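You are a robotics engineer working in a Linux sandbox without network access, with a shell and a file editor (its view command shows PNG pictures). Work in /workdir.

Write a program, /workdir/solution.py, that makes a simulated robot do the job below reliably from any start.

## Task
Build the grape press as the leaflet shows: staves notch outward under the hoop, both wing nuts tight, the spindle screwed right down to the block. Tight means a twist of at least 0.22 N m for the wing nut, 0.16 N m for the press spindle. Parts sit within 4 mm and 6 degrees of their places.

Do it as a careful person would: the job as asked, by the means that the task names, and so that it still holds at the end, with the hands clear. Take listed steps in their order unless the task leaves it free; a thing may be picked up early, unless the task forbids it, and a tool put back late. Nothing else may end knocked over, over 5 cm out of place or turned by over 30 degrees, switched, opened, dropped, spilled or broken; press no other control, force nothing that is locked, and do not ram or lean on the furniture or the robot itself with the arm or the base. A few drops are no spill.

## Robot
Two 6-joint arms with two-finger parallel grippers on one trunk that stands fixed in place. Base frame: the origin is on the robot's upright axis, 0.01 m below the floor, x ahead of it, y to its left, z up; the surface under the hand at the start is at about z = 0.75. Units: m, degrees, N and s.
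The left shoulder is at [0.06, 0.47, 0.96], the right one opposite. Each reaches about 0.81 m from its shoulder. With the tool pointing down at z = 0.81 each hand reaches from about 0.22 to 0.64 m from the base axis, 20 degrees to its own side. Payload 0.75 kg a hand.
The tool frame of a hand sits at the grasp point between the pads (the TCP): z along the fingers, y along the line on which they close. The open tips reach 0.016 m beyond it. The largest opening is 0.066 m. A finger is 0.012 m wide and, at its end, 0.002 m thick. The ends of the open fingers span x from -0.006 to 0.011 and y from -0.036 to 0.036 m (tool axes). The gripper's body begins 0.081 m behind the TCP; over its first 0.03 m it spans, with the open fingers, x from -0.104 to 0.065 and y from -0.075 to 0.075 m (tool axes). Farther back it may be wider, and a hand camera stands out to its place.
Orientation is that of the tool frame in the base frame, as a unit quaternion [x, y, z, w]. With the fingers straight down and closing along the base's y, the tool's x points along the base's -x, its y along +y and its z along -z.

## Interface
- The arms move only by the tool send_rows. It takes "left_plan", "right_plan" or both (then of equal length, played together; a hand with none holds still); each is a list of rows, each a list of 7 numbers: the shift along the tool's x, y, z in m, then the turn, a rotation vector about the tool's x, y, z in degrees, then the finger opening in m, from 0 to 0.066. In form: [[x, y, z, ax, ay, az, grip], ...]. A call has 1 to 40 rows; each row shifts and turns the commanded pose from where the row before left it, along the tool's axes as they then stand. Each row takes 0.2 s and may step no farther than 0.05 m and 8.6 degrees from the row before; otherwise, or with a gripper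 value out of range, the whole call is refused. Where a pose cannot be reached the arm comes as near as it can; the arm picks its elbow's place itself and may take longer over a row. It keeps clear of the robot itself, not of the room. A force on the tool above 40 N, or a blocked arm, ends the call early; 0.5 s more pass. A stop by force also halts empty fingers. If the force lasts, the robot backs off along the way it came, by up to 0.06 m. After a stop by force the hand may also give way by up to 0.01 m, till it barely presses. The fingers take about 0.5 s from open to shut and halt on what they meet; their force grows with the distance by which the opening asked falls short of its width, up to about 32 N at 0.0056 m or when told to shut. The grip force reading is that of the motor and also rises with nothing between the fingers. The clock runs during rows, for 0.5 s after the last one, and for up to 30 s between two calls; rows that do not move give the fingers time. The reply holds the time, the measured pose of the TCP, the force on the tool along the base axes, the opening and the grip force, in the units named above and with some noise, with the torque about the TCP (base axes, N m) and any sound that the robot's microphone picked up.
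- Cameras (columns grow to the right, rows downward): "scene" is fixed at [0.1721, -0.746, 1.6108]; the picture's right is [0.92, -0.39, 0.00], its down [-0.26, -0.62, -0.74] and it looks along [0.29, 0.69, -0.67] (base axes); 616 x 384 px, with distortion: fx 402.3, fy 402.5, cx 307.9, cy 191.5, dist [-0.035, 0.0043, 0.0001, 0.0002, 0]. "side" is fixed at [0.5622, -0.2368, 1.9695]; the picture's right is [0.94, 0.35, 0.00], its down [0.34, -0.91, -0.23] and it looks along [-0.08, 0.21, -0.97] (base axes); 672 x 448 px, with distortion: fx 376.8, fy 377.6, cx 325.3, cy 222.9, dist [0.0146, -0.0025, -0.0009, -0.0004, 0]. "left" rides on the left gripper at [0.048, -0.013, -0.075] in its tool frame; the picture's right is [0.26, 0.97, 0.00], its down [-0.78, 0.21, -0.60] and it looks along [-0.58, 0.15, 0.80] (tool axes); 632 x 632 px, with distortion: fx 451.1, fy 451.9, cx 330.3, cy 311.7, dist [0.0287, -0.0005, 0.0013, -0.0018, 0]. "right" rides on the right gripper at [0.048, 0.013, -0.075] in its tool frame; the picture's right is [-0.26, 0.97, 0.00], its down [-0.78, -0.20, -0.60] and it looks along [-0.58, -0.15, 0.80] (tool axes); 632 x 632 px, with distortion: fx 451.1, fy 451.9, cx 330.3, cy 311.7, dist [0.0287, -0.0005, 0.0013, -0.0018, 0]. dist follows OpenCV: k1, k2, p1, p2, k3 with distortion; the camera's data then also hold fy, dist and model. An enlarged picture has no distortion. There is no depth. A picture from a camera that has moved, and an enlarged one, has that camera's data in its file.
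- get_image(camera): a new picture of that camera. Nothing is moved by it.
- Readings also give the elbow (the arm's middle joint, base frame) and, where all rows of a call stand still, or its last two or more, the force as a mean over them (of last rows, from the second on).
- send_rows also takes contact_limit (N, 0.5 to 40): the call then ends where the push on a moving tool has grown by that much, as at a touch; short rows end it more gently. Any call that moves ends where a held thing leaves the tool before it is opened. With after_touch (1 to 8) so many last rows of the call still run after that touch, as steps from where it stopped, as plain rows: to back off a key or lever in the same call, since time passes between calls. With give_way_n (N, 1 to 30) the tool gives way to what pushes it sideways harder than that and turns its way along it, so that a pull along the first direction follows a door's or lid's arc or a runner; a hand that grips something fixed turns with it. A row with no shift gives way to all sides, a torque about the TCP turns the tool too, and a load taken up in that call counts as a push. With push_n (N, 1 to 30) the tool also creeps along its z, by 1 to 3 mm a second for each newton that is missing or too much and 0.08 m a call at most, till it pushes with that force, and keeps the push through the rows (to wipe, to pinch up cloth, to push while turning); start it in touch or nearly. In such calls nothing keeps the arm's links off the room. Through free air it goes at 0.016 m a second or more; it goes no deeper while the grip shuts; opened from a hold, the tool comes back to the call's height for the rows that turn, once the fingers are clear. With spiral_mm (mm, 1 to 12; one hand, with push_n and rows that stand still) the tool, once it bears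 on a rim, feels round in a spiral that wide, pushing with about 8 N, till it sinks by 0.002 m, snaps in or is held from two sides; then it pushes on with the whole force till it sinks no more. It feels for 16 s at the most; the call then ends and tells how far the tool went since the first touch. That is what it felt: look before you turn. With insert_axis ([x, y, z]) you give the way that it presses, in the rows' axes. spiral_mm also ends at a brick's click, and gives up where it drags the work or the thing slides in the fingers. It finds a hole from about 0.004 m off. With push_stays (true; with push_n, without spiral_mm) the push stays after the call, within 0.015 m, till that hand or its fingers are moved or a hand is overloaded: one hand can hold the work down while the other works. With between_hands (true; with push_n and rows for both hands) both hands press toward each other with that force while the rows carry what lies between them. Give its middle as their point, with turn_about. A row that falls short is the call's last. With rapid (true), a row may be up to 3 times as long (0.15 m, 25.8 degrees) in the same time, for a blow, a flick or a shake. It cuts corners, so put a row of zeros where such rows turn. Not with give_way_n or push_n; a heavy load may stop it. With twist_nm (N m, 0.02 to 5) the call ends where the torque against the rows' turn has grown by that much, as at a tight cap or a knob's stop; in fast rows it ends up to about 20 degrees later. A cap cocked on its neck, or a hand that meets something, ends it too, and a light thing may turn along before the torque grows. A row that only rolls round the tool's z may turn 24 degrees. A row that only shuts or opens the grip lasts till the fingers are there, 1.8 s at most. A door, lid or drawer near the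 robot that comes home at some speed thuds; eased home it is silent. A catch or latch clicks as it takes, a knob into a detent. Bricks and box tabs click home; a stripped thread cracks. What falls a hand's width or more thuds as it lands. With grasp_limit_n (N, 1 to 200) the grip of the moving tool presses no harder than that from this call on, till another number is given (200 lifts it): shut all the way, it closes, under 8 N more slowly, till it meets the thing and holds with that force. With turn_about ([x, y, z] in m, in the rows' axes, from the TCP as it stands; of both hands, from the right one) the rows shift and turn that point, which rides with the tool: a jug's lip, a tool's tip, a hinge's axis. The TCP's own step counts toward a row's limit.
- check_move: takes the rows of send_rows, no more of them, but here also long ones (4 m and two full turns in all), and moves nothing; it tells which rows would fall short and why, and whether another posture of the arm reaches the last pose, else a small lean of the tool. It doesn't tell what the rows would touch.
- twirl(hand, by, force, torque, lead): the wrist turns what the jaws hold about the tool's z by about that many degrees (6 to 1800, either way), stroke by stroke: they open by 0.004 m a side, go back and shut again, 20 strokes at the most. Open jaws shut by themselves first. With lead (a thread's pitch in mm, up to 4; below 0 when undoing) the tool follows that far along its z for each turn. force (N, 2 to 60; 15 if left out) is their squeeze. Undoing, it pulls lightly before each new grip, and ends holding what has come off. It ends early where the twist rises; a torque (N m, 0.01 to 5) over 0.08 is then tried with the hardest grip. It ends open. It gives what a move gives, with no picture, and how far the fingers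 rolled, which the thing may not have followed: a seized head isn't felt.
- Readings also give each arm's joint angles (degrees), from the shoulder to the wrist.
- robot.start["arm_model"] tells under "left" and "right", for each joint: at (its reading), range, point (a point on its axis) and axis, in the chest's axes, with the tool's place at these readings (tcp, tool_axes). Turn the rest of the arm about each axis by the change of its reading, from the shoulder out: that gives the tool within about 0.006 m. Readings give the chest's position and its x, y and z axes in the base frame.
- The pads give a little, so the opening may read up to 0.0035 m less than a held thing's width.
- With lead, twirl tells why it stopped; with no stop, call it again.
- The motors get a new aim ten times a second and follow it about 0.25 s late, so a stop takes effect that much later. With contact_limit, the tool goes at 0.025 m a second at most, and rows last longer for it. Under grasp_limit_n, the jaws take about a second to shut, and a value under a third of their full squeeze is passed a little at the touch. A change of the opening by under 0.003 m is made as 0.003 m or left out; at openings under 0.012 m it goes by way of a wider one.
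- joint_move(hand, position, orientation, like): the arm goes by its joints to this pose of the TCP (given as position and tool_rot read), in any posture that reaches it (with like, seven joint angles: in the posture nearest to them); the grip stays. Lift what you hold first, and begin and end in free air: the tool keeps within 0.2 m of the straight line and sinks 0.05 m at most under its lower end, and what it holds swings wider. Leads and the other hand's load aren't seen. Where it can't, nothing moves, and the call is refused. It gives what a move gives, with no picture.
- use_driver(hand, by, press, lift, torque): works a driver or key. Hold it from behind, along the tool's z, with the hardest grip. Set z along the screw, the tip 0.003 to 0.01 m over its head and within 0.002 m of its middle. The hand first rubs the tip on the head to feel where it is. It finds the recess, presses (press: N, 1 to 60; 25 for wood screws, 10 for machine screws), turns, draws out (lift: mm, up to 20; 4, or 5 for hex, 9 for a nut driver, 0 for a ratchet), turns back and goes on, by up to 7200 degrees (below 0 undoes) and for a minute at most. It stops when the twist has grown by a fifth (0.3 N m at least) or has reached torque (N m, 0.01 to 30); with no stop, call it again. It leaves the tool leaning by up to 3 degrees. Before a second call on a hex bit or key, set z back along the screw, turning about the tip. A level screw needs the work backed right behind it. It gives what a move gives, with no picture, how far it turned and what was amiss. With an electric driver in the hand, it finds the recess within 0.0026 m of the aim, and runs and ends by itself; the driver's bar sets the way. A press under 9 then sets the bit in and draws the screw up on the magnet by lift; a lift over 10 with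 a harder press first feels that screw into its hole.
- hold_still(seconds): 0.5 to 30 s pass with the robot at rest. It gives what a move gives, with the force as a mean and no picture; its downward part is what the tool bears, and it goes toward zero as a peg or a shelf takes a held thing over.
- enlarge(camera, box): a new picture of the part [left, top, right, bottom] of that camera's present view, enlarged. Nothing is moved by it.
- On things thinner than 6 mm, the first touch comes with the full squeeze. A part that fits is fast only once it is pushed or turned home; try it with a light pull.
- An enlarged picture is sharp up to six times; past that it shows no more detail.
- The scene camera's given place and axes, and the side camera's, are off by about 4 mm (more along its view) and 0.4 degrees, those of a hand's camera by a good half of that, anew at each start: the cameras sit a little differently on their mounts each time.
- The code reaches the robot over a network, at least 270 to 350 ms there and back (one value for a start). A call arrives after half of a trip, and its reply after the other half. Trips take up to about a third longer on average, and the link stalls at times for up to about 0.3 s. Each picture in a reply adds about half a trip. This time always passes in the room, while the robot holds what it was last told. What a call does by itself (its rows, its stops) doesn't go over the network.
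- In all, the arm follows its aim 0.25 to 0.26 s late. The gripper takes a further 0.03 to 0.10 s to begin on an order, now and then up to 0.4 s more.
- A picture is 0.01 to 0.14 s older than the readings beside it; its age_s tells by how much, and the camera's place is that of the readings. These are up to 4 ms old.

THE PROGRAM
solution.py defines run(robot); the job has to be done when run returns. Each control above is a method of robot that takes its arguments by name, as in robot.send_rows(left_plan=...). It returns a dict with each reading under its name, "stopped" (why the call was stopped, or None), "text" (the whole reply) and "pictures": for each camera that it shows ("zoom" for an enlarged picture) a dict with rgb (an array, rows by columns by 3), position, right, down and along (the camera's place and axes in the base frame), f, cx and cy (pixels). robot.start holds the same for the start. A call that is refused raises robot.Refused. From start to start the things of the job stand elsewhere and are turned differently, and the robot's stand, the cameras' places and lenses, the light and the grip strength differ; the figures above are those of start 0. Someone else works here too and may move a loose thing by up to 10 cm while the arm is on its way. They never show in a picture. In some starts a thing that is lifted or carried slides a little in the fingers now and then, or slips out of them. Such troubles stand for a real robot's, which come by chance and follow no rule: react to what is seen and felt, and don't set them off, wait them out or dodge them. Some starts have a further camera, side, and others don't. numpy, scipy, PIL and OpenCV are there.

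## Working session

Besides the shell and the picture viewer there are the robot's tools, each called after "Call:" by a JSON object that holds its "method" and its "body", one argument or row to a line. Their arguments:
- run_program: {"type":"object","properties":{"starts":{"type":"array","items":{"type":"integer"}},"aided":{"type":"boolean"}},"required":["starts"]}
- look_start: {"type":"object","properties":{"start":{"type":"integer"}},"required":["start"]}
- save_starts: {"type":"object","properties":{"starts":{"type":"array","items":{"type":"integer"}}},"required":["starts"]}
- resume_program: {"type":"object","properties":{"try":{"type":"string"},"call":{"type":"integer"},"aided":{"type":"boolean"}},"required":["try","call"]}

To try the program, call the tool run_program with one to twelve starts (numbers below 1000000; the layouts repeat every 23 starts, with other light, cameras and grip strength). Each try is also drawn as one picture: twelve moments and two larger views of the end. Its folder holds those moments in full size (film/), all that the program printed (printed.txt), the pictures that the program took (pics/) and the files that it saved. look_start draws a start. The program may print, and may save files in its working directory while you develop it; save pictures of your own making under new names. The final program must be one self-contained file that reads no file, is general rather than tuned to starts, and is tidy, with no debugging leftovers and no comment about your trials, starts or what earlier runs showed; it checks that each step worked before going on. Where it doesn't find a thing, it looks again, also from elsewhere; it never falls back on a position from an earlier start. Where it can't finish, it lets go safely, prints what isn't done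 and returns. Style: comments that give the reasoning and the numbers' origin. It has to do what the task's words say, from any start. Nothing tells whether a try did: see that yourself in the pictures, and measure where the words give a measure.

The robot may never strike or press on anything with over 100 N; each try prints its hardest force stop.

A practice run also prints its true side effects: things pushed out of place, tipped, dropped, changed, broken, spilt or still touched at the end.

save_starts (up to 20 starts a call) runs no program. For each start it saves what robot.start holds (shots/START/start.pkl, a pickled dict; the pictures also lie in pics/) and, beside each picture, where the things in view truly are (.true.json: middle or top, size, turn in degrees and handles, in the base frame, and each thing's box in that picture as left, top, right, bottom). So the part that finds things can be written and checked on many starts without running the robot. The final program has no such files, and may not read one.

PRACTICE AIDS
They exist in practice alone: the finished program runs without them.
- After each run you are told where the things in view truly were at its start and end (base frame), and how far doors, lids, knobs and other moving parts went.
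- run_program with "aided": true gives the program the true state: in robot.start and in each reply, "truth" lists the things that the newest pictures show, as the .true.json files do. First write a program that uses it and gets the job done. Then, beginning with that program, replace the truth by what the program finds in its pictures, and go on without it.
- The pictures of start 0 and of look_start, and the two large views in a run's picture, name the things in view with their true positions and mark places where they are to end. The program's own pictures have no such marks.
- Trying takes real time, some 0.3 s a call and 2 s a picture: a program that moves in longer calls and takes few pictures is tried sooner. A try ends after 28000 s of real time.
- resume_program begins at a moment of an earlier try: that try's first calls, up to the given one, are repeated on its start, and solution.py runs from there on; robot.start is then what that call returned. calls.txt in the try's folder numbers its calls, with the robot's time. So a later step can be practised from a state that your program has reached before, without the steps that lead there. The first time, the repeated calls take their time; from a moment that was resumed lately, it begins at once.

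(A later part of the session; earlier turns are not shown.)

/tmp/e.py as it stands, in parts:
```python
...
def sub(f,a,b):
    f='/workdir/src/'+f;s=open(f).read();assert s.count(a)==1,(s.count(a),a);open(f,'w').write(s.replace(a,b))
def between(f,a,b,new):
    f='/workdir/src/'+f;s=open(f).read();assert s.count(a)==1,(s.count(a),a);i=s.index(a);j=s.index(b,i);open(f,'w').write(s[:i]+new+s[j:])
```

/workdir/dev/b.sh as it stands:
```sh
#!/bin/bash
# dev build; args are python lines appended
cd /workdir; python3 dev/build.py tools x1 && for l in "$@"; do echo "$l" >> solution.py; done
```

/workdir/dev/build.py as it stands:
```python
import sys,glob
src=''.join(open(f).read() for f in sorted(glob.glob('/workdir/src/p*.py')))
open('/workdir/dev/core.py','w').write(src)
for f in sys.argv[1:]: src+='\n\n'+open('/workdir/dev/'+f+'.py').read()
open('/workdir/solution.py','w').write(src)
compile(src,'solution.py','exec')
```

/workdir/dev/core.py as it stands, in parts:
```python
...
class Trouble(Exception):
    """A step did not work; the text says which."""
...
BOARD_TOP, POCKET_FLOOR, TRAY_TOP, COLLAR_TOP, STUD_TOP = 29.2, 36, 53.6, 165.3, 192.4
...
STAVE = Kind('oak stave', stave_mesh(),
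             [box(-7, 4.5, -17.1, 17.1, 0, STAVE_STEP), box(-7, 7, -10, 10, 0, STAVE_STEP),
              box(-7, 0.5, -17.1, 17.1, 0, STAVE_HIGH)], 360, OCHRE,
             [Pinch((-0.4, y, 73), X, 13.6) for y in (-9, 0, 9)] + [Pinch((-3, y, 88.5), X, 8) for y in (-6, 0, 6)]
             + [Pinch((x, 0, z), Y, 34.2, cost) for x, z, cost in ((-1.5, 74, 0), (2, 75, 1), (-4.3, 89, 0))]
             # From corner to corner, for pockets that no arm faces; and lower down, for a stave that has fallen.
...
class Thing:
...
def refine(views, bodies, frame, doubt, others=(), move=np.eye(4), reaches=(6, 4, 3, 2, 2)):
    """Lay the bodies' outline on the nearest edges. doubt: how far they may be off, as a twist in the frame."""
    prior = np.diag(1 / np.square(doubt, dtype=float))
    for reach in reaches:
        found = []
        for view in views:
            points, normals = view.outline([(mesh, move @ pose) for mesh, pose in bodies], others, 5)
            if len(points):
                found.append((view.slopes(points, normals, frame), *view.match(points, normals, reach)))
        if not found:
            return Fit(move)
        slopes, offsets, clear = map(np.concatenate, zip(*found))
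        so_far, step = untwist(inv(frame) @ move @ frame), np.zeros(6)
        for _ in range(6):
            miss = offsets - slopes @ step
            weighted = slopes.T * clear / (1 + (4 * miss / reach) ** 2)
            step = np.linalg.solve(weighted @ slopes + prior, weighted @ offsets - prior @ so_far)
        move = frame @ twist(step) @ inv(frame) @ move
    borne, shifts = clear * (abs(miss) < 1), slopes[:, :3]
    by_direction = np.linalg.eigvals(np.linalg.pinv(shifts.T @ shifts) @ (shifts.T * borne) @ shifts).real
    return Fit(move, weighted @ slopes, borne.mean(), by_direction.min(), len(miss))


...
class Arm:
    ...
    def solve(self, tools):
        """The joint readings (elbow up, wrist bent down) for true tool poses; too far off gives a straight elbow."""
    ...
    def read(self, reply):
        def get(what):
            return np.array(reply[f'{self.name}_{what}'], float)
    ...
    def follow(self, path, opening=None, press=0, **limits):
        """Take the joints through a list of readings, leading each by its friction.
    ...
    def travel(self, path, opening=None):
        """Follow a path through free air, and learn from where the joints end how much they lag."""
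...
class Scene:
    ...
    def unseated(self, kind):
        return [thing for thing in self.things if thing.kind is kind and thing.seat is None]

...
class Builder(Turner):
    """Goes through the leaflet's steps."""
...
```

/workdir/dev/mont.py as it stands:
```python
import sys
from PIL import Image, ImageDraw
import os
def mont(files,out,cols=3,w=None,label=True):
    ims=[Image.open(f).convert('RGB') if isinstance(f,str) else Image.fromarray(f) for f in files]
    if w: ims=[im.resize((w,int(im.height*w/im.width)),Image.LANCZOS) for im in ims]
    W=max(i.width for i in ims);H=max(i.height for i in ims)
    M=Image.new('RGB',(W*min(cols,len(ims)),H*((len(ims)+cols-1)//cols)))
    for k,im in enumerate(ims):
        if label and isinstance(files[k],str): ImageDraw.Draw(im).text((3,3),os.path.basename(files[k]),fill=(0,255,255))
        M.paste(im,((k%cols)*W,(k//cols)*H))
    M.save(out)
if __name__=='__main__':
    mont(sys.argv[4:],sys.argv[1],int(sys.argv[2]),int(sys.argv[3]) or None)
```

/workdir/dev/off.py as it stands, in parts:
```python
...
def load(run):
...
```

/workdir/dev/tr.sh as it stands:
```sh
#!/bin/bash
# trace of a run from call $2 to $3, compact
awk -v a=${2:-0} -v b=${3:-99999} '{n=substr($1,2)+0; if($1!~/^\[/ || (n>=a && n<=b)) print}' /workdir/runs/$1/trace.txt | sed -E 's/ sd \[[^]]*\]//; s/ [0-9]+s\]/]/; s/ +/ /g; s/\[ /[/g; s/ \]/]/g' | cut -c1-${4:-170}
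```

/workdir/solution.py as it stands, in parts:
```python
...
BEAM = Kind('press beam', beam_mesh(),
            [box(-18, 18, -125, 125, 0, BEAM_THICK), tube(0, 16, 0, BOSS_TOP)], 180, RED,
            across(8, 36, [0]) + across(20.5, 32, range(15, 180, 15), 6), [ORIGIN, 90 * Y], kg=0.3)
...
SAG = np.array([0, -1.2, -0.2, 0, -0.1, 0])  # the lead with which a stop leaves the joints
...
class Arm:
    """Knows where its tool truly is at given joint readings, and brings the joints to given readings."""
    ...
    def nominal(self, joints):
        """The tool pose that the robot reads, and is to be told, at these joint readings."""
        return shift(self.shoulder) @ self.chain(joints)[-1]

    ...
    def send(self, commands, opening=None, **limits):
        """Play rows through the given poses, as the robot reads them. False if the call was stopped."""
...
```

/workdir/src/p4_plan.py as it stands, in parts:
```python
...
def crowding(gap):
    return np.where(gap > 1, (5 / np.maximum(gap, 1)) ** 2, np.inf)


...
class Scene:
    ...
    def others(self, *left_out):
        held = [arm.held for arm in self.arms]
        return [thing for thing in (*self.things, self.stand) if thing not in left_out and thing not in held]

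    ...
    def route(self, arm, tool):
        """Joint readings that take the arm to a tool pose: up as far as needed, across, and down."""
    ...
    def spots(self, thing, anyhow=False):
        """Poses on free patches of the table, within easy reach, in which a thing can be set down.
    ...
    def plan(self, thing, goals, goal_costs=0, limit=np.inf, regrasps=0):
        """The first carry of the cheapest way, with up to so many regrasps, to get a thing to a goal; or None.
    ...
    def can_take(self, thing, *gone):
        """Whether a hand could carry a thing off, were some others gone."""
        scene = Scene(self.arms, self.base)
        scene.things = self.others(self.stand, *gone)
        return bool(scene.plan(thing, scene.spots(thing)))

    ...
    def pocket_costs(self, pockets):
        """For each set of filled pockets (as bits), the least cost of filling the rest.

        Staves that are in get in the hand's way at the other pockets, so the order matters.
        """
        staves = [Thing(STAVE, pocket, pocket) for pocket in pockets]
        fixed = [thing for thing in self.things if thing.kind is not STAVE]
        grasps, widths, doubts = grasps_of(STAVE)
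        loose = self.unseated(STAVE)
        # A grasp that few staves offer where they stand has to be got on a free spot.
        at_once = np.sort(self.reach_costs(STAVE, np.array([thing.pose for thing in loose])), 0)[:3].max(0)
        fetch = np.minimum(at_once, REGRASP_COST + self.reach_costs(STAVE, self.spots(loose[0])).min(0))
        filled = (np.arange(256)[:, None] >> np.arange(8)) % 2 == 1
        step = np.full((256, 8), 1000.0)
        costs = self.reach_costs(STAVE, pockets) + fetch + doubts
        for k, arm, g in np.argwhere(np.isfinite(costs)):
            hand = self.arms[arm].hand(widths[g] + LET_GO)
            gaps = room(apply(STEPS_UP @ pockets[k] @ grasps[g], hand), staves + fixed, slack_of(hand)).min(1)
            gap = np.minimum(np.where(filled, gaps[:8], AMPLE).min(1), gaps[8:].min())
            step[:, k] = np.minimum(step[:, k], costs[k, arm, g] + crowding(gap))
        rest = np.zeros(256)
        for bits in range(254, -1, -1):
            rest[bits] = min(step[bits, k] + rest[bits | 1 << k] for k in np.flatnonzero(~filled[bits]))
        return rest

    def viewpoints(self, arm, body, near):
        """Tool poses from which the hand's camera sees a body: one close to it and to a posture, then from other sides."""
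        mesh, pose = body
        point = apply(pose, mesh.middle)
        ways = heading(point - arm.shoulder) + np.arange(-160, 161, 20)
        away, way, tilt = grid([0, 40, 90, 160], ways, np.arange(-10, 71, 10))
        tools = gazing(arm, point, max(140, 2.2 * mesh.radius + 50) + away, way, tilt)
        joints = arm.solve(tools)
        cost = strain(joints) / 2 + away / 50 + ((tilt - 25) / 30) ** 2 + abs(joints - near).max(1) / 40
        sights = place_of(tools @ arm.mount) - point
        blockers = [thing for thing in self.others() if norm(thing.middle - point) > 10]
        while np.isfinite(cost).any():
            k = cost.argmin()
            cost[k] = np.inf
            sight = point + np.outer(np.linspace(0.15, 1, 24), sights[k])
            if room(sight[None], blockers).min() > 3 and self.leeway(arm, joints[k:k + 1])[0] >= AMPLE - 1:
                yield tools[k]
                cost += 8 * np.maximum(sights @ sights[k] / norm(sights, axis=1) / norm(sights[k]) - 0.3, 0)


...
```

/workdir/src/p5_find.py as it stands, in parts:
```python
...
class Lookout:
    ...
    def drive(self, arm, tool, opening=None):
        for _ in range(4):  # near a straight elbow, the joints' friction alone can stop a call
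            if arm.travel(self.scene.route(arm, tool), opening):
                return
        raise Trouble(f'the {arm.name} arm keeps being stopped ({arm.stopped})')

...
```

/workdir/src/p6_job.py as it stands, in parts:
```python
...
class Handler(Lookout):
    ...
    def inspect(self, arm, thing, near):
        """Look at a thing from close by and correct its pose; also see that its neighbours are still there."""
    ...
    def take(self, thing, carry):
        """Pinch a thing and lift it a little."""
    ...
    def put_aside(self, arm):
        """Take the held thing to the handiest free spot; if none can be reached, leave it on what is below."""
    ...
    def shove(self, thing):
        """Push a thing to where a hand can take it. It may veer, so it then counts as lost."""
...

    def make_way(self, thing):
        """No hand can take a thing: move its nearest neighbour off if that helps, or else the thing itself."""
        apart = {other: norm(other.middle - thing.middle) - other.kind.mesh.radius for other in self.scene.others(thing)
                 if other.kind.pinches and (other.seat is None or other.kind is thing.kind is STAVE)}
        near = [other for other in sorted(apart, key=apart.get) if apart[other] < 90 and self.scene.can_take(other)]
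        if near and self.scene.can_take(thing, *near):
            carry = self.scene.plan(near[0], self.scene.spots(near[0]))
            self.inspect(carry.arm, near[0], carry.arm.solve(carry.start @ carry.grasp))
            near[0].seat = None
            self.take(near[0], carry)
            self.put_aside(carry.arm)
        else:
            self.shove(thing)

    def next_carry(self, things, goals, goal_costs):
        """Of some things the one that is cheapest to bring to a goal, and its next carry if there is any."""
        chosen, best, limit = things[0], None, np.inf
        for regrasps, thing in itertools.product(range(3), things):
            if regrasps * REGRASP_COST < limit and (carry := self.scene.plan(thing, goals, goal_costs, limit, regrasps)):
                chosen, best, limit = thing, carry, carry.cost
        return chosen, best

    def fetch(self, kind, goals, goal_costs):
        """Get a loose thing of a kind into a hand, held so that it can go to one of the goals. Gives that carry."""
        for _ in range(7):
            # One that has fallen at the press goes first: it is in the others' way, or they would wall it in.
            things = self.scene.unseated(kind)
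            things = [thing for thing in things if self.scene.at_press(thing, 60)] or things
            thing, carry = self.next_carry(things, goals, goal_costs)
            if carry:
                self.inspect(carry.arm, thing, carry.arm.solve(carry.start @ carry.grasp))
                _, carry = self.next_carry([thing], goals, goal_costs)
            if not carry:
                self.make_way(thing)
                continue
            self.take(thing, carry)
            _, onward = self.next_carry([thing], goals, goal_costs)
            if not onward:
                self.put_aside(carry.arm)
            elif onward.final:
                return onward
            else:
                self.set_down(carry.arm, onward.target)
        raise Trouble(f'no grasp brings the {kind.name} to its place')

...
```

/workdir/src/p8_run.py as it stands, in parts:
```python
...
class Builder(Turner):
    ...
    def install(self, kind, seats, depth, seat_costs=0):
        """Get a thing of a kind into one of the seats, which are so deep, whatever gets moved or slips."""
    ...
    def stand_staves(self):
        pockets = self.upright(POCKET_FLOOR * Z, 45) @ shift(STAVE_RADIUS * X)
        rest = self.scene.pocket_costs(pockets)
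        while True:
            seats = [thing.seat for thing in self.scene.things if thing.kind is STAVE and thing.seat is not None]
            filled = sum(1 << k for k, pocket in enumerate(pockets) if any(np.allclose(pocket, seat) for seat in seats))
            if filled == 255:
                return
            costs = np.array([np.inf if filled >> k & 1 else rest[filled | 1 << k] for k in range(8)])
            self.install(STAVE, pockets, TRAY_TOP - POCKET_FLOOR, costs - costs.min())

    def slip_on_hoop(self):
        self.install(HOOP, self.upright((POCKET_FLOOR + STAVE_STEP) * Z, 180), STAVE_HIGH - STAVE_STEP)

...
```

```bash
cd /workdir && cat > /tmp/a.py <<'EOF'
exec(open('/tmp/e.py').read())
between('p5_find.py',"        for _ in range(4):  # near a straight elbow","        raise Trouble(f'the {arm.name} arm keeps",
'''        for _ in range(6):
            if arm.travel(self.scene.route(arm, tool), opening):
                return
            # Far out, friction alone reads as 40 N while the shoulder rises and the elbow bends, so they take turns.
            arm.follow(arm.joints + [[0, -4, -1, 0, 0, 0]])
            arm.follow(arm.joints + [[0, 0.2, 3, 0, 0, 0]])
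''')
between('p4_plan.py','''        """For each set of filled pockets (as bits)''','''        staves = [Thing(STAVE, pocket, pocket)''',
'''        """For each set of filled pockets (as bits), the cost of filling each of the others next.

        Staves that are in get in the hand's way at the other pockets, so the order matters.
        """
''')
between('p4_plan.py',"            step[:, k] = np.minimum(step[:, k], costs[k, arm, g] + crowding(gap))","    def viewpoints",
'''            step[:, k] = np.minimum(step[:, k], costs[k, arm, g] + crowding(gap - 1.5))  # they won't stand dead straight
        rest, choices = np.zeros(256), np.zeros((256, 8))
        for bits in range(254, -1, -1):
            later = np.where(filled[bits], np.inf, rest[bits | 1 << np.arange(8)])
            rest[bits] = (step[bits] + later).min()
            choices[bits] = later + 3 * (step[bits] + later)  # weighted, so that no handy stave lures it off the best order
        return choices - choices.min(1, keepdims=True)

''')
between('p8_run.py',"        rest = self.scene.pocket_costs(pockets)","    def slip_on_hoop",
'''        costs = self.scene.pocket_costs(pockets)
        for _ in range(14):  # one that is in may have to make way for another
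            seats = [thing.seat for thing in self.scene.things if thing.kind is STAVE and thing.seat is not None]
            filled = sum(1 << k for k, pocket in enumerate(pockets) if any(np.allclose(pocket, seat) for seat in seats))
            if filled == 255:
                return
            self.install(STAVE, pockets, TRAY_TOP - POCKET_FLOOR, costs[filled])
        raise Trouble("the staves keep getting in each other's way")

''')
between('p6_job.py',"    def make_way(self, thing):","    def next_carry",
'''    def make_way(self, thing, goal):
        """No hand can take a thing to a goal: move a neighbour of either off if that helps, or else the thing itself."""
        scene = self.scene
        stuck = Thing(thing.kind, goal) if scene.can_take(thing) else thing
        apart = {other: norm(other.middle - stuck.middle) - other.kind.mesh.radius for other in scene.others(thing)
                 if other.kind.pinches and (other.seat is None or other.kind is thing.kind is STAVE)}
        near = [other for other in sorted(apart, key=apart.get) if apart[other] < 90 and scene.can_take(other)]
        if near and scene.can_take(stuck, *near):
            other = next((other for other in near if scene.can_take(stuck, other)), near[0])
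            carry = scene.plan(other, scene.spots(other))
            self.inspect(carry.arm, other, carry.arm.solve(carry.start @ carry.grasp))
            other.seat = None
            self.take(other, carry)
            self.put_aside(carry.arm)
        else:
            self.shove(thing)

''')
sub('p6_job.py',"self.make_way(thing)","self.make_way(thing, goals[np.argmin(goal_costs)])")
EOF
python3 /tmp/a.py && python3 dev/build.py && cat dev/plantest.py && dev/sum.sh 050_start34 0 660
```

```text
"dry run of the planner: plantest.py what seed layouts...   (what: letters of psHbBnS; F = each stave falls once)"
from off import *
def middle_of(k,p): d=apply(p,k.mesh.corners);return (d.min(0)+d.max(0))/2
Arm.travel=Arm.follow=Arm.settle=lambda *a,**k:True
class Dry(Builder):
    def __init__(s,n,seed):
        s.rng=rng=np.random.default_rng([n,seed]);L=pickle.load(open('layouts.pkl','rb'))[n%23];M=pickle.load(open('stands.pkl','rb'))[n];st=pickle.load(open('/workdir/shots/0/start.pkl','rb'))
        s.arms=[Arm(Fake(st),h) for h in('left','right')];P=M@L['press'];s.scene=sc=Scene(s.arms,Thing(BASE,P));s.out=[];s.fall=0
        for a in s.arms:
            a.joints=PARKED+0.
            if seed: a.faults[:12]=rng.normal(size=12)*[1,1,1,.1,.1,.2,.4,.5,.5,2,2,2]
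        sc.things+=[Thing(RACK,P@shift([0,310,0])),Thing(HOLDER,P@shift([55,-345,0]))]
        for t in L['things']:
            if t['name'] in('leaflet','copper coil'): continue
            k=KINDS[t['name']];c=np.r_[apply(M,np.array(t['centre'])*1000)[:2],sc.table];t['yaw']+=heading(M[:3,0])
            if k is not SPINDLE: sc.things.append(Thing(k,shift(c)@yaw(t['yaw']+(90 if k in(HOOP,BEAM) else 0))))
            elif t['centre'][2]*1000-sc.table>30: sc.things.append(Thing(k,P@shift([55,-345,0])))
            else:
                ps=[shift(c-middle_of(k,p)*[1,1,0])@p for p in yaw(rng.uniform(0,360,60))@k.rests[0]]
                sc.things.append(Thing(k,max(ps,key=lambda p:min(0,room(apply(p,k.dots)[None],sc.things).min()))))
        ls=[Thing(LEAFLET,P@shift([x,y,0])) for x in(190,205,225) for y in(-50,0,-100,-75,-25)]
        sc.things.append(max(ls,key=lambda l:min(8,min(room(apply(t.pose,t.kind.dots)[None],[l]).min() for t in sc.things))))
    def inspect(s,arm,thing,near):
        if next(s.scene.viewpoints(arm,thing.body,near),None) is None: s.out.append('NOVIEW')
    def take(s,thing,c):
        a=c.arm;sw=round(heading((c.start@inv(thing.pose))[:3,0]));width=c.width;a.joints=q=a.solve(c.start@c.grasp);a.held,a.in_hand,a.gap=thing,inv(c.grasp),width;r=a.solve(c.target@c.grasp)
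        w=s.scene.way_in(a);b=a.burden(w[-1] if w else q,thing.kind.kg)
        s.out.append(f"{thing.kind.name.split()[-1][:2]}{a.name[0].upper()}{width:.0f}{'>' if not c.final else '='+str(round(heading((inv(s.scene.base.pose)@c.target)[:3,0])/45)%8) if thing.kind is STAVE else ''}"+(f'~{sw}' if sw else '')+(f'[e{q[2]:.0f}]' if q[2]<50 else '')+(f'[E{r[2]:.0f}]' if r[2]<50 else '')+(f'[b{b:.1f}]' if b>3.7 else ''))
        if s.fall and thing.kind.name in s.fall and not hasattr(thing,'fell'):
            thing.fell=1;a.held=None;k=thing.kind
            for _ in range(200):
                i=s.rng.integers(1,len(k.rests));p=shift(np.r_[thing.middle[:2]+s.rng.normal(size=2)*30,s.scene.table])@yaw(s.rng.uniform(0,360))@k.rests[i]
                for h in (0,18):
                    g=room(apply(above(p,h),k.dots)[None],s.scene.others(thing)).min()
                    if -.5<g<(1 if h else 99): thing.pose=above(p,h);s.out.append(f'FELL{i}');raise Lost(thing)
    def find_again(s,*a): pass
    def shove(s,t):
        a,o,T,p=s.scene.plan_shove(t);s.out.append(f'SHOVE{(place_of(p)-place_of(t.pose))[:2].round()}');t.pose=p;raise Lost(t)
    def set_down(s,arm,spot): s.put(arm,spot,0);arm.held=None
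    def put(s,arm,seat,depth): arm.held.pose=seat;arm.joints=arm.solve(seat@inv(arm.in_hand));return True
    def start_nut(s,arm,seat):
        s.put(arm,seat,0);s.out.append(f'sw{s.swings(arm,arm.held,yaw(WAYS[0],place_of(seat))@arm.tool,6)[0]}');return True
    def release(s,arm,*a): arm.held=None
    leave=release
    def screw_down(s,th):
        arm=st=None;A=[]
        for i in range(5):
            arm,st,a=s.best_stroke(th,arm,st,False);th.pose=th.pose@yaw(-a);A.append(a)
        s.out.append(f'turn{np.mean(A):.0f}')
if __name__=='__main__':
  for n in [int(a) for a in sys.argv[3:]] or range(23):
    j=Dry(n,int(sys.argv[2]));t=time.time();sc=j.scene;P=sc.base.pose;w=sys.argv[1];j.fall='oak stave pressing block'*('F' in w)
    done={PLATE:[P@shift(TRAY_TOP*Z)],STAVE:j.upright(36*Z,45)@shift(STAVE_RADIUS*X),HOOP:[P@shift(117*Z)],BLOCK:[P@shift(65.4*Z)],BEAM:[P@shift(COLLAR_TOP*Z)],NUT:P@shift([[0,105,181.3],[0,-105,181.3]]),SPINDLE:[]}
    for c,f,k in zip('psHbBnS',(j.lay_plate,j.stand_staves,j.slip_on_hoop,j.stand_block,j.lay_beam,j.screw_on_nuts,j.screw_in_spindle),done):
        try:
            if c in w: f();continue
        except Trouble as e:
            j.out.append(f'**{str(e)[:16]}**')
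            for a in j.arms: a.held=None
        for th,p in zip([x for x in sc.things if x.kind is k],done[k]): th.pose=th.seat=p
    print(n,place_of(P)[:2].round(),f'{time.time()-t:.0f}s',' '.join(j.out),flush=True)

[90] pressing plate right 24 swivel 0 [-0. 0. 28.] tilt 37 cost 0.5 final True at [-161.5 -135.8 0.3 0.2 -1.6]  >10
[115] LOST pressing plate [-2. 0.5 52.5 0.2 44.5] []
[126] FOUND pressing plate [-1.7 1.2 54.7 0.6 50.8] ([0.56, -0.03, 0.81], -11.0, 0, [0.79, 0.83])
[129] pressing plate right 24 swivel 0 [-0. 0. 28.] tilt 38 cost 0.6 final True at [-0.8 1.1 54.1 0.2 49.]  >15
[164] st left 34.2 swivel 0 [-4.3 0. 89.] tilt 53 cost 14.1 final True at [-11.4 158.7 0.7 0.7 15.1] 
[320] put False 147
[320] ASIDE st
[332] st left 8.0 swivel 0 [-3. -6. 88.5] tilt 38 cost 24.5 final False at [57.3 149.1 -0. 0.3 -121.7] 
[354] st left 34.2 swivel 0 [-4.3 0. 89.] tilt 52 cost 14.0 final True at [-283.5 42.9 0.7 0.1 -149.4]  >21
[396] st right 8.0 swivel 0 [-3. -6. 88.5] tilt 45 cost 4.0 final True at [-181.4 175.1 -0.7 0.2 -57.7]  >16
[433] st left 13.6 swivel 0 [-0.4 -9. 73.] tilt 45 cost 11.9 final True at [46.8 407.1 -0.4 0.2 179.6]  >19
[468] st left 13.6 swivel 0 [-0.4 9. 73.] tilt 30 cost 12.1 final False at [-143.9 248.3 -0.9 0.3 -3.] 
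[491] st right 34.2 swivel 0 [-4.3 0. 89.] tilt 45 cost 3.8 final True at [-276. 46.2 0. 0.4 100.1]  >19
[530] st left 13.6 swivel 0 [-0.4 9. 73.] tilt 53 cost 16.2 final True at [-84. 332.1 -0.5 0.3 118.3]  >15
[562] st left 34.2 swivel 0 [-4.3 0. 89.] tilt 38 cost 18.5 final True at [-172.4 360.1 0.7 0.5 -105.9]  >18
[597] st left 8.0 swivel 0 [-3. 6. 88.5] tilt 45 cost 27.2 final True at [45.8 276.7 -1. 0.2 179.8]  >15
[628] iron hoop left 4.1 swivel 0 [58.4 15.6 7.] tilt 31 cost 0.7 final True at [178.4 336.7 1. 0.5 79.] 
[637] ASIDE iron hoop
[650] GAVE UP no hand can get at the st
[655] iron hoop right 7.8 swivel 0 [-73. 0. 7.] tilt 30 cost 0.4 final True at [-211.5 191.9 0.6 0.1 101.] 
```

```bash
cd /workdir && (timeout 550 dev/py plantest.py s 1 34 11 57 80 7 53 76 20 43 > /tmp/o1 2>&1 & timeout 550 dev/py plantest.py s 2 34 11 57 80 46 47 48 50 51 52 54 55 56 > /tmp/o2 2>&1; wait; cat /tmp/o1 /tmp/o2)
```

```text
34 [565. -28.] 42s stL34=7[E48] stL8> stR34=1 stL34> stR34=0 stR8=6 stL14=2 stL34=3 stL8=5 stL8=4[E49]
11 [565. -28.] 40s stL34=7[E45] stL8> stR34=1 stL34> stR34=0 stR8=6 stL14=2 stL14=5 stL34=3 stL8=4[E49]
57 [565. -28.] 42s stL34=7[E45] stL8> stR34=1 stL34> stR34=0 stR8=6 stL14=2 stL14=5 stL34=3 stL8=4[E48]
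Traceback (most recent call last):
  File "/workdir/dev/plantest.py", line 52, in <module>
    j=Dry(n,int(sys.argv[2]));t=time.time();sc=j.scene;P=sc.base.pose;w=sys.argv[1];j.fall='oak stave pressing block'*('F' in w)
  File "/workdir/dev/plantest.py", line 7, in __init__
    s.rng=rng=np.random.default_rng([n,seed]);L=pickle.load(open('layouts.pkl','rb'))[n%23];M=pickle.load(open('stands.pkl','rb'))[n];st=pickle.load(open('/workdir/shots/0/start.pkl','rb'))
                                                                                              ~~~~~~~~~~~~~~~~~~~~~~~~~~~~~~~~~~~~^^^
KeyError: 80
34 [565. -28.] 43s stL34=7[E48] stL8> stR34=1 stL34> stR34=0 stR14=6 stL14=2 stL14=5 stL34=3 stL8=4
11 [565. -28.] 46s stL34=7[E46] stL8> stR34=1 stL34> stR34=0 stR8=6 stL14=2 stL14=5 stL34=3 stL8=4[E50]
57 [565. -28.] 43s stL34=7[E46] stL8> stR34=1 stL14> stR34=0 stR8=6 stL14=5 stL34=2 stL34=3 stL8=4[E49]
Traceback (most recent call last):
  File "/workdir/dev/plantest.py", line 52, in <module>
    j=Dry(n,int(sys.argv[2]));t=time.time();sc=j.scene;P=sc.base.pose;w=sys.argv[1];j.fall='oak stave pressing block'*('F' in w)
  File "/workdir/dev/plantest.py", line 7, in __init__
    s.rng=rng=np.random.default_rng([n,seed]);L=pickle.load(open('layouts.pkl','rb'))[n%23];M=pickle.load(open('stands.pkl','rb'))[n];st=pickle.load(open('/workdir/shots/0/start.pkl','rb'))
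                                                                                              ~~~~~~~~~~~~~~~~~~~~~~~~~~~~~~~~~~~~^^^
KeyError: 80
```

```bash
cd /workdir && python3 -c "
import pickle,numpy as np
S=pickle.load(open('dev/stands.pkl','rb'));L=pickle.load(open('dev/layouts.pkl','rb'))
import collections
D=collections.defaultdict(list)
for n in sorted(S): D[n%23].append((n,tuple((S[n]@L[n%23]['press'])[:2,3].round().astype(int).tolist())))
for k in sorted(D): print(k,' '.join(f'{n}:{p[0]},{p[1]}' for n,p in D[k]))
"; (timeout 570 dev/py plantest.py s 1 0 1 2 3 4 5 6 7 8 9 10 > /tmp/o1 2>&1 & timeout 570 dev/py plantest.py s 1 12 13 14 15 16 17 18 19 21 22 43 > /tmp/o2 2>&1; wait; cat /tmp/o1 /tmp/o2)
```

```text
0 0:509,56 23:556,3 46:509,56 69:509,56 92:556,3 207:509,56
1 1:528,-29 24:528,-30 47:528,-29 70:528,-29 2048:528,-30
2 2:548,-132 25:522,72 48:548,-132 71:548,-132 94:548,-132
3 3:485,-96 26:471,-295 49:471,-295 72:478,-196 95:471,-295 118:478,-196 141:471,-295 500000:485,-96
4 4:487,-7 27:487,-7 50:487,-7 73:487,-7
5 5:489,99 28:489,99 51:489,99 74:489,99 999999:489,99
6 6:531,3 29:531,3 52:531,3 512:531,3 1501:531,3
7 7:535,8 30:585,-42 53:535,8 76:535,8 99:585,-42
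8 8:515,-91 31:515,-91 54:515,-91 77:515,-91 100:515,-91
9 9:507,-9 32:507,-9 55:507,-8 78:507,-9
10 10:505,34 33:505,34 56:505,34 79:505,34 400003:505,34
11 11:565,-28 34:565,-28 57:565,-28 333:565,-28 1000:565,-28 900001:565,-28
12 12:527,-104 35:527,-105 58:527,-105 81:527,-105 5003:527,-105
13 13:495,-27 36:495,-27 59:495,-27 82:549,-73
14 14:515,-50 37:515,-50 60:515,-50 77777:515,-50 250001:515,-50
15 15:562,-32 38:562,-32 61:562,-32 84:562,-32
16 16:487,-66 39:487,-66 62:487,-66 85:487,-66
17 17:535,35 40:535,35 63:535,35 9999:535,35 12345:535,35 654321:535,35
18 18:551,-140 41:541,-41 64:551,-140 87:551,-140 777:541,-41
19 19:556,-60 42:556,-60 65:556,-60 88:556,-60 111:556,-60 100000:556,-60
20 20:622,-21 43:579,-77 66:622,-21 89:622,-21 112:622,-21 135:578,-77 158:622,-21 181:622,-21 204:622,-21
21 21:516,-29 44:517,-79 67:518,-129 90:518,-129 50000:517,-79
22 22:511,-4 45:511,-4 68:511,-3 91:511,-4
0 [509.  56.] 40s stL34=7 stL8=0[E46] stL34=3 stL8=2 stL8=1 stL14=6 stL14> stL14=5 stL14> stL8=4
1 [528. -29.] 68s stL8> stR34=0 stL34> stR34=1 stL34=7 stL8> stR8=6 stL14=5 stL34=3 stL8=4 stL34=2
2 [ 548. -132.] 64s stR8=6 stR34=4 stL8> stR8=7 stL34> stR8=5 stL8> stR34=1 stL34> stR8=0 stL34> stR8=2 stL34=3
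3 [485. -96.] 127s stL34> stR34=1 stL34> stR14=0 stL34> stR8=7 stL34> stR8=6 stL14=5 stL34=3 stL8=4 stL34=2
4 [487.  -7.] 15s stL34=0 stL34=7 stL8=1[E49] stL34=3 stL8=2 stL8=6 stL14=5 stL8=4
5 [489.  99.] 20s stL8=1 stL8=2 stL34=7 stL8=6 stL8=0 stL8=5 stL8=3 stL8=4
6 [531.   3.] 51s stL34=7 stL8=6 stL34=3 stL8> stR34=1 stL14> stL34=0 stL34=2 stL14=5[e46] stL34=4
7 [535.   8.] 41s stL34=0[E44] stL8> stL34=7 stL8=1[E36] stL8=6[E47] stL14=5 stL34=3 stL8=2 stL8=4[e48]
8 [515. -91.] 70s stR8=6 stR34=5 stL34=3 stL8> stR8=7 stL8> stR8=4 stL14> stR34=1 stL34=2 stL34> stR8=0
9 [507.  -9.] 40s stL34=7 stR34=6 stL8=1[E45] stL8=0[E36] stL8=5 stL34=3 stL8=4 stL34=2
10 [505.  34.] 11s stL8=1 stL34=3 stL8=2 stL34=7 stL34=0 stL14=6 stL14=5 stL34=4
12 [ 527. -104.] 49s stR34=6 stL14=5 stR8=4 stL34=3 stL34> stR8=7 stL14> stR34=1 stL34=2[E50] stL14> stR8=0
13 [495. -27.] 37s stL34> stR34=0 stL34=6[E50] stL34=7 stL8=1[E40] stL34=3 stL8=2 stL8=5 stL8=4
14 [515. -50.] 63s stL34> stL8>[e49] stR8=6 stR8=7[e46] stL14=5 stL34=3 stL8=4 stL34> stR34=1 stL8> stR8=0 stL34=2
15 [562. -32.] 81s stL8> stL34=7[E46] stL34> stR34=1 stL8> stR34=0 stR34=5 stL14=2 stL34=3 stL34=4 stL34> stR8=6
16 [487. -66.] 54s stR14=6 stL8=5 stL34=3 stL8=4 stL34> stR34=1 stL34=2 stL14> stR8=0 stL34> stR8=7
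17 [535.  35.] 23s stL34=0 stL34=7 stL8=1[E39] stL14=6 stL14=5 stL34=3 stL34=4 stL34=2
18 [ 551. -140.] 108s stR8=6 stL34=3 stL8> stR8=7 stL34> stR34=1 stL14> stR34=0 stL34> stR8=2 stL34> stR14=5 stL34> stR8=4
19 [556. -60.] 90s stR34=0 stL8> stR34=1 stR14=6 stL8> stR8=7[E41] stL14=5 stL34=3 stL34=2 stL34> stR8=4
21 [516. -29.] 50s stR8=6 stL14=5 stL14> stR34=0 stL14> stR34=1 stL34=7 stL34=3 stL8=4 stL34=2
```

```bash
cd /workdir && dev/b.sh "HASTY=False" "STOP='press beam'"
```

```text
(no output)
```

Call:
{"method": "resume_program", "body": {
  "try": "050_start34",
  "call": 784,
  "aided": true
}}

```text
start 34: the program ran to its end; ended at 1428 s after 1 calls; force stops 0; side effects: none; picture: runs/051_start34/film.png
truly, at the start (base frame, m): oak stave middle [0.37, 0.316, 0.788], turned -103.0 degrees; oak stave middle [0.459, 0.293, 0.788], turned 122.0 degrees; oak stave middle [0.373, 0.132, 0.788], turned -55.0 degrees; oak stave middle [0.545, 0.125, 0.788], turned 19.0 degrees; oak stave middle [0.585, 0.376, 0.788], turned -177.0 degrees; oak stave middle [0.589, 0.311, 0.788], turned -177.0 degrees; oak stave middle [0.593, 0.247, 0.788], turned -177.0 degrees; oak stave middle [0.612, 0.118, 0.788], turned -118.0 degrees; iron hoop middle [0.721, 0.313, 0.748], turned -8.0 degrees; pressing plate middle [0.411, -0.178, 0.761], turned -59.0 degrees; pressing block middle [0.635, -0.223, 0.783], turned -50.0 degrees; press beam middle [0.74, -0.252, 0.752], turned -83.0 degrees; wing nut middle [0.433, -0.38, 0.752], turned 152.0 degrees; wing nut middle [0.462, -0.45, 0.752], turned -63.0 degrees; press spindle middle [0.676, -0.371, 0.757], turned -56.0 degrees; copper coil middle [0.449, 1.012, 0.802], turned -87.0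 degrees
truly, at the end (base frame, m): oak stave middle [0.523, 0.003, 0.824], turned 138.0 degrees; oak stave middle [0.561, 0.022, 0.824], turned 94.0 degrees; oak stave middle [0.567, -0.088, 0.824], turned -87.0 degrees; oak stave middle [0.605, -0.07, 0.824], turned -42.0 degrees; oak stave middle [0.527, -0.074, 0.824], turned -133.0 degrees; oak stave middle [0.589, 0.311, 0.788], turned -177.0 degrees; oak stave middle [0.51, -0.037, 0.824], turned -177.0 degrees; oak stave middle [0.601, 0.008, 0.824], turned 47.0 degrees; iron hoop middle [0.565, -0.034, 0.865], turned -87.0 degrees; pressing plate middle [0.565, -0.033, 0.815], turned -14.0 degrees; pressing block middle [0.566, -0.033, 0.849], turned -72.0 degrees; press beam middle [0.74, -0.252, 0.752], turned -83.0 degrees; wing nut middle [0.433, -0.38, 0.752], turned 152.0 degrees; wing nut middle [0.462, -0.45, 0.752], turned -63.0 degrees; press spindle middle [0.676, -0.371, 0.757], turned -56.0 degrees; leaflet middle [0.879, -0.02, 0.873], turned -86.0 degrees
resume 050_start34/ck_784 1426.6
in run
    step()
    ~~~~^^
  File "solution.py", line 2163, in stand_staves
    costs = self.scene.pocket_costs(pockets)
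  File "solution.py", line 1395, in pocket_costs
    at_once = np.sort(self.reach_costs(STAVE, np.array([thing.pose for thing in loose])), 0)[:3].max(0)
                      ~~~~~~~~~~~~~~~~^^^^^^^^^^^^^^^^^^^^^^^^^^^^^^^^^^^^^^^^^^^^^^^^^^
  File "solution.py", line 1231, in reach_costs
    tools = poses.reshape(len(poses), -1, 4, 4) @ grasps_of(kind)[0]
            ~~~~~~~~~~~~~^^^^^^^^^^^^^^^^^^^^^^
ValueError: cannot reshape array of size 0 into shape (0,newaxis,4,4)
```

```bash
cd /workdir && cat >> dev/x1.py <<'EOF'
_stand=Builder.stand_staves
Builder.stand_staves=lambda s:_stand(s) if s.scene.unseated(STAVE) else None
EOF
dev/b.sh "HASTY=False" "STOP='press beam'"
```

```text
(no output)
```

Call:
{"method": "resume_program", "body": {
  "try": "050_start34",
  "call": 784,
  "aided": true
}}

```text
start 34: the program ran to its end; ended at 1512 s after 46 calls; force stops 5, the hardest at 40 N; side effects: none; picture: runs/052_start34/film.png
truly, at the start (base frame, m): oak stave middle [0.37, 0.316, 0.788], turned -103.0 degrees; oak stave middle [0.459, 0.293, 0.788], turned 122.0 degrees; oak stave middle [0.373, 0.132, 0.788], turned -55.0 degrees; oak stave middle [0.545, 0.125, 0.788], turned 19.0 degrees; oak stave middle [0.585, 0.376, 0.788], turned -177.0 degrees; oak stave middle [0.589, 0.311, 0.788], turned -177.0 degrees; oak stave middle [0.593, 0.247, 0.788], turned -177.0 degrees; oak stave middle [0.612, 0.118, 0.788], turned -118.0 degrees; iron hoop middle [0.721, 0.313, 0.748], turned -8.0 degrees; pressing plate middle [0.411, -0.178, 0.761], turned -59.0 degrees; pressing block middle [0.635, -0.223, 0.783], turned -50.0 degrees; press beam middle [0.74, -0.252, 0.752], turned -83.0 degrees; wing nut middle [0.433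, -0.38, 0.752], turned 152.0 degrees; wing nut middle [0.462, -0.45, 0.752], turned -63.0 degrees; press spindle middle [0.676, -0.371, 0.757], turned -56.0 degrees; copper coil middle [0.449, 1.012, 0.802], turned -87.0 degrees
truly, at the end (base frame, m): oak stave middle [0.523, 0.003, 0.824], turned 138.0 degrees; oak stave middle [0.561, 0.022, 0.824], turned 94.0 degrees; oak stave middle [0.567, -0.088, 0.824], turned -87.0 degrees; oak stave middle [0.605, -0.07, 0.824], turned -42.0 degrees; oak stave middle [0.527, -0.074, 0.824], turned -133.0 degrees; oak stave middle [0.589, 0.311, 0.788], turned -177.0 degrees; oak stave middle [0.51, -0.037, 0.824], turned -177.0 degrees; oak stave middle [0.601, 0.008, 0.824], turned 47.0 degrees; iron hoop middle [0.565, -0.034, 0.865], turned -87.0 degrees; pressing plate middle [0.565, -0.033, 0.815], turned -14.0 degrees; pressing block middle [0.566, -0.033, 0.849], turned -72.0 degrees; press beam middle [0.564, -0.033, 0.917], turned -87.0 degrees; wing nut middle [0.433, -0.38, 0.752], turned 152.0 degrees; wing nut middle [0.462, -0.45, 0.752], turned -63.0 degrees; press spindle middle [0.669, -0.364, 0.758], turned -122.0 degrees
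resume 050_start34/ck_784 1426.6
Stopped: dev stop. Not done: the beam, the wing nuts, the spindle.
```

```bash
cd /workdir && dev/tr.sh 052_start34 0 9999 150 | grep -v check_ | head -40; cat > dev/t1.py <<'EOF'
from off import *
L=pickle.load(open('/workdir/runs/052_start34/log.pkl','rb'))
for n,k,q,i in L[:32]:
    t=[ (t['name'][6:],t['centre'],t['yaw']) for t in q.get('truth') or [] if t['name'] in('press spindle','press beam')]
    if n=='send_rows': print(i,len(k.get('right_plan',[])),np.delete(q['right_joint angles'],2),q['right_contact_force'],bool(q['stopped']),t)
    elif t: print(i,t)
EOF
dev/py t1.py
```

```text
[1] resume diff [0.1 0. 0. -0.1 0.1 0.]
[1] resume diff [0. 0. -0. 0. -0. 0.]
[788] inspected press beam [164.5 -228.2 -0.4 0.1 3.3]
[788] TAKE press beam right 32 swivel 0 [0. -0. 20.5] tilt 45 cost 25.8 final True at [164.5 -228.2 -0.4 0.1 3.3] ([0.74, -0.252, 0.752], -83.0, 0, [0
[790] settle 1.2 1 [0.4 -0.7 -0.9 -0.1 0. -0.1] q [20.3 60.1 53.8 -23.8 23.8 -145.5]
[792] settle 2.5 1 [0.7 -1. 2.2 -0.3 -0.2 -0.] q [20.3 62.6 53.8 -26.7 21.9 -142.4]
[797] settle 0.9 4 [0. 0.5 0.8 0.1 -0. 0.3] q [20.2 62.8 53.5 -25.3 21.5 -143.9]
[798] grip 0 gap 30.8
[798] SLIDE 1 4.08444845780382 3.993326952336468
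[800] ! send_rows stopped in row 7 (right hand): the force on the tool passed its limit at 40 N (the readings are from after the stop); the commanded 
[801] PUT press beam [0. 0. 165.3 0. 0.] gap 30.8
[802] ! send_rows stopped in row 7 (right hand): the force on the tool passed its limit at 40 N (the readings are from after the stop); the commanded 
[803] ! send_rows stopped in row 11 (right hand): the force on the tool passed its limit at 40 N (the readings are from after the stop); the commanded
[805] ! send_rows stopped in row 8 (right hand): the force on the tool passed its limit at 40 N (the readings are from after the stop); the commanded 
[806] ! send_rows stopped in row 7 (right hand): the force on the tool passed its limit at 40 N (the readings are from after the stop); the commanded 
[810] settle 2.3 1 [-0.5 -1. -2. -0.3 0.4 -0.1] q [50.1 44.3 48.4 -35.1 59.2 -120.6]
[814] settle 1.1 2 [0.2 -0.7 -0.8 -0.1 -0.4 -0.4] q [50. 45.5 45. -33.4 62.2 -121.8]
[819] settle 0.1 5 [-0.1 0. -0.1 0. -0.1 -0.1] q [50. 45.6 46.8 -33.5 60.5 -121.]
[820] lower [-0.3 -0.4 -7.1 -0.3 0.5 -0.1]
[821] lower [0.7 -0.3 -0.3 -0.3 -0.1 0.2]
[823] misfit [0.6 0.2 0.3 0.]
[823] put True 22
[825] grip 46.3 gap 46.5
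[828] LEFT [0. 0.5 165.2 0.3 0.4]
[828] CKPT press beam real 65 cpu 3
[830] END real 69 cpu 3
0 [('beam', [0.74, -0.252, 0.752], -83.0), ('spindle', [0.676, -0.371, 0.757], -56.0)]
1 [('beam', [0.74, -0.252, 0.752], -83.0), ('spindle', [0.676, -0.371, 0.757], -56.0)]
786 20 [ -0.9  36.7  66.7  29.5  62.  -67.8] [6.0, -0.5, 5.9] False [('beam', [0.74, -0.252, 0.752], -83.0), ('spindle', [0.676, -0.371, 0.757], -56.0)]
787 [('beam', [0.74, -0.252, 0.752], -83.0), ('spindle', [0.676, -0.371, 0.757], -56.0)]
788 [('beam', [0.74, -0.252, 0.752], -83.0), ('spindle', [0.676, -0.371, 0.757], -56.0)]
789 23 [  20.3   59.5   54.2  -23.1   24.3 -146. ] [-22.4, -9.1, 6.1] False [('beam', [0.74, -0.252, 0.752], -83.0), ('spindle', [0.676, -0.371, 0.757], -56.0)]
790 2 [  20.3   60.1   53.8  -23.8   23.8 -145.5] [-9.1, -4.2, 5.0] False [('beam', [0.74, -0.252, 0.752], -83.0), ('spindle', [0.676, -0.371, 0.757], -56.0)]
791 [('beam', [0.74, -0.252, 0.752], -83.0), ('spindle', [0.676, -0.371, 0.757], -56.0)]
792 5 [  20.3   62.6   53.8  -26.7   21.9 -142.4] [-11.8, -5.5, 7.4] False [('beam', [0.74, -0.252, 0.752], -83.0), ('spindle', [0.676, -0.371, 0.757], -56.0)]
793 [('beam', [0.74, -0.252, 0.752], -83.0), ('spindle', [0.676, -0.371, 0.757], -56.0)]
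794 2 [  20.3   62.8   53.7  -25.9   20.8 -143.1] [-16.4, -5.8, 8.1] False [('beam', [0.74, -0.252, 0.752], -83.0), ('spindle', [0.676, -0.371, 0.757], -56.0)]
795 2 [  20.2   62.8   53.7  -25.5   20.7 -143.7] [1.5, 2.9, 4.1] False [('beam', [0.74, -0.252, 0.752], -83.0), ('spindle', [0.676, -0.371, 0.757], -56.0)]
796 2 [  20.2   62.8   53.7  -25.4   20.7 -143.9] [-12.6, -4.8, 5.3] False [('beam', [0.74, -0.252, 0.752], -83.0), ('spindle', [0.676, -0.371, 0.757], -56.0)]
797 2 [  20.2   62.8   53.5  -25.3   21.5 -143.9] [-0.3, 0.2, 3.2] False [('beam', [0.74, -0.252, 0.752], -83.0), ('spindle', [0.676, -0.371, 0.757], -56.0)]
798 2 [  20.1   62.8   53.5  -25.    21.5 -144.2] [-12.8, -5.8, 5.9] False [('beam', [0.741, -0.252, 0.752], -83.0), ('spindle', [0.676, -0.371, 0.757], -56.0)]
799 7 [  20.2   59.9   59.2  -29.1   19.2 -139.6] [27.8, 12.1, -14.0] False [('beam', [0.729, -0.257, 0.752], -84.0), ('spindle', [0.676, -0.371, 0.757], -56.0)]
800 14 [  20.1   59.1   60.   -26.4   20.4 -142.1] [-6.2, -3.0, 0.6] True [('beam', [0.724, -0.259, 0.752], -84.0), ('spindle', [0.676, -0.371, 0.757], -56.0)]
801 [('beam', [0.724, -0.259, 0.752], -84.0), ('spindle', [0.676, -0.371, 0.757], -56.0)]
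802 40 [  20.1   58.7   60.3  -24.9   21.3 -143.5] [-11.7, -5.4, 2.3] True [('beam', [0.721, -0.259, 0.752], -84.0), ('spindle', [0.676, -0.371, 0.757], -56.0)]
803 11 [  20.1   58.7   59.7  -24.6   21.2 -143.4] [6.4, 2.8, -2.5] True [('beam', [0.724, -0.258, 0.756], -84.0), ('spindle', [0.676, -0.371, 0.757], -56.0)]
804 2 [  20.1   58.2   61.7  -25.2   20.5 -143.5] [24.8, 10.4, 6.7] False [('beam', [0.718, -0.26, 0.752], -84.0), ('spindle', [0.676, -0.371, 0.757], -56.0)]
805 40 [  20.1   56.8   62.7  -22.9   22.3 -146. ] [-3.1, -1.8, 0.3] True [('beam', [0.712, -0.262, 0.755], -83.0), ('spindle', [0.674, -0.369, 0.758], -75.0)]
806 9 [  20.1   56.8   62.5  -22.1   22.3 -146.6] [-6.0, -1.9, -1.7] True [('beam', [0.713, -0.261, 0.757], -83.0), ('spindle', [0.674, -0.369, 0.758], -72.0)]
807 2 [  20.    56.3   64.4  -21.9   21.3 -147.2] [24.6, 10.5, 4.8] False [('beam', [0.707, -0.263, 0.752], -82.0), ('spindle', [0.672, -0.367, 0.758], -75.0)]
808 40 [  39.6   42.8   48.9  -25.1   56.7 -136.1] [-24.1, -21.4, -9.7] False [('beam', [0.62, -0.105, 0.956], -84.0), ('spindle', [0.669, -0.364, 0.758], -122.0)]
809 4 [  50.1   43.9   48.4  -34.2   59.5 -121.4] [-19.8, -25.8, -9.0] False [('beam', [0.562, -0.033, 0.957], -86.0), ('spindle', [0.669, -0.364, 0.758], -122.0)]
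810 2 [  50.1   44.3   48.4  -35.1   59.2 -120.6] [-11.6, -15.2, -2.7] False [('beam', [0.565, -0.034, 0.954], -86.0), ('spindle', [0.669, -0.364, 0.758], -122.0)]
811 [('beam', [0.564, -0.034, 0.953], -86.0), ('spindle', [0.669, -0.364, 0.758], -122.0)]
812 [('beam', [0.564, -0.034, 0.953], -86.0), ('spindle', [0.669, -0.364, 0.758], -122.0)]
813 2 [  50.    45.4   45.1  -32.6   62.2 -122.4] [-23.0, -26.1, -9.9] False [('beam', [0.562, -0.032, 0.956], -87.0), ('spindle', [0.669, -0.364, 0.758], -122.0)]
814 2 [  50.1   45.5   45.   -33.4   62.2 -121.8] [-3.8, -5.0, -2.8] False [('beam', [0.564, -0.034, 0.957], -87.0), ('spindle', [0.669, -0.364, 0.758], -122.0)]
815 4 [  50.    45.6   46.3  -33.6   60.5 -121.2] [3.5, 7.1, 4.4] False [('beam', [0.564, -0.032, 0.95], -87.0), ('spindle', [0.669, -0.364, 0.758], -122.0)]
```

```bash
cd /workdir && cat > /tmp/x.py <<'EOF'
def run(robot):
    robot.start=dict(robot.start,pictures=pickle.load(open('/workdir/runs/050_start34/first.pkl','rb')),**{k:v for k,v in robot.hold_still(seconds=.5).items() if k!='pictures'})
    a=Arm(robot,'right');a.opening=0;a.held=Thing(BEAM,np.eye(4));a.in_hand=np.eye(4);a.command=a.nominal(a.joints+SAG);q0=a.joints.copy()
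    def raw(name,rows):
        ok=a.send(a.nominal(a.joints+np.array(rows)));print(name,ok,(a.joints-q0).round(1)[1:3],(a.stopped or '')[20:28]);a.follow([q0]);a.follow([q0])
    def rows(s,e,n,j,el=-.55): return [[0,-4-s*k/n,el+e*k/n+j[k%len(j)],0,-.3,0] for k in list(range(n+1))+[n]]
    raw('e-3 nojig',rows(4,-3,8,[0]))
    raw('e-3 jig',rows(4,-3,8,[.4,-.4]))
    raw('e-1 nojig',rows(4,-1,8,[0]))
    raw('e0 nojig',rows(4,0,8,[0]))
    raw('e0 jig.2',rows(4,0,8,[.2,-.2]))
    raw('e+1 nojig',rows(4,1,8,[0],-.1))
    raw('e-1 jig',rows(4,-1,8,[.4,-.4]))
    raw('e-2 fast',rows(4,-2,3,[0]))
    raw('e0 long',rows(4,-.5,20,[0]))
EOF
dev/b.sh "HASTY=False"; cat /tmp/x.py >> solution.py
```

```text
(no output)
```

Call:
{"method": "resume_program", "body": {
  "try": "052_start34",
  "call": 802,
  "aided": true
}}

```text
start 34: the program ran to its end; ended at 1504 s after 28 calls; force stops 11, the hardest at 40 N; side effects: bpress beam is still touched; picture: runs/053_start34/film.png
truly, at the start (base frame, m): oak stave middle [0.37, 0.316, 0.788], turned -103.0 degrees; oak stave middle [0.459, 0.293, 0.788], turned 122.0 degrees; oak stave middle [0.373, 0.132, 0.788], turned -55.0 degrees; oak stave middle [0.545, 0.125, 0.788], turned 19.0 degrees; oak stave middle [0.585, 0.376, 0.788], turned -177.0 degrees; oak stave middle [0.589, 0.311, 0.788], turned -177.0 degrees; oak stave middle [0.593, 0.247, 0.788], turned -177.0 degrees; oak stave middle [0.612, 0.118, 0.788], turned -118.0 degrees; iron hoop middle [0.721, 0.313, 0.748], turned -8.0 degrees; pressing plate middle [0.411, -0.178, 0.761], turned -59.0 degrees; pressing block middle [0.635, -0.223, 0.783], turned -50.0 degrees; press beam middle [0.74, -0.252, 0.752], turned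 -83.0 degrees; wing nut middle [0.433, -0.38, 0.752], turned 152.0 degrees; wing nut middle [0.462, -0.45, 0.752], turned -63.0 degrees; press spindle middle [0.676, -0.371, 0.757], turned -56.0 degrees; copper coil middle [0.449, 1.012, 0.802], turned -87.0 degrees
truly, at the end (base frame, m): oak stave middle [0.523, 0.003, 0.824], turned 138.0 degrees; oak stave middle [0.561, 0.022, 0.824], turned 94.0 degrees; oak stave middle [0.567, -0.088, 0.824], turned -87.0 degrees; oak stave middle [0.605, -0.07, 0.824], turned -42.0 degrees; oak stave middle [0.527, -0.074, 0.824], turned -133.0 degrees; oak stave middle [0.589, 0.311, 0.788], turned -177.0 degrees; oak stave middle [0.51, -0.037, 0.824], turned -177.0 degrees; oak stave middle [0.601, 0.008, 0.824], turned 47.0 degrees; iron hoop middle [0.565, -0.034, 0.865], turned -87.0 degrees; pressing plate middle [0.565, -0.033, 0.815], turned -14.0 degrees; pressing block middle [0.566, -0.033, 0.849], turned -72.0 degrees; press beam middle [0.721, -0.259, 0.752], turned -84.0 degrees; wing nut middle [0.433, -0.38, 0.752], turned 152.0 degrees; wing nut middle [0.462, -0.45, 0.752], turned -63.0 degrees; press spindle middle [0.676, -0.371, 0.757], turned -56.0 degrees; leaflet middle [0.879, -0.02, 0.873], turned -86.0 degrees
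e-3 nojig False [-0. -2.] ight han
e-3 jig False [-0.  -2.1] ight han
e-1 nojig False [ 0.  -0.4] ight han
e0 nojig False [-0.   0.2] ght hand
e0 jig.2 False [-0.   0.2] ght hand
e+1 nojig False [-0.2  0.5] ght hand
e-1 jig False [-0.1 -0.4] ght hand
e-2 fast False [ 0.1 -1.2] ght hand
e0 long False [-0.1  0.1] ight han
```

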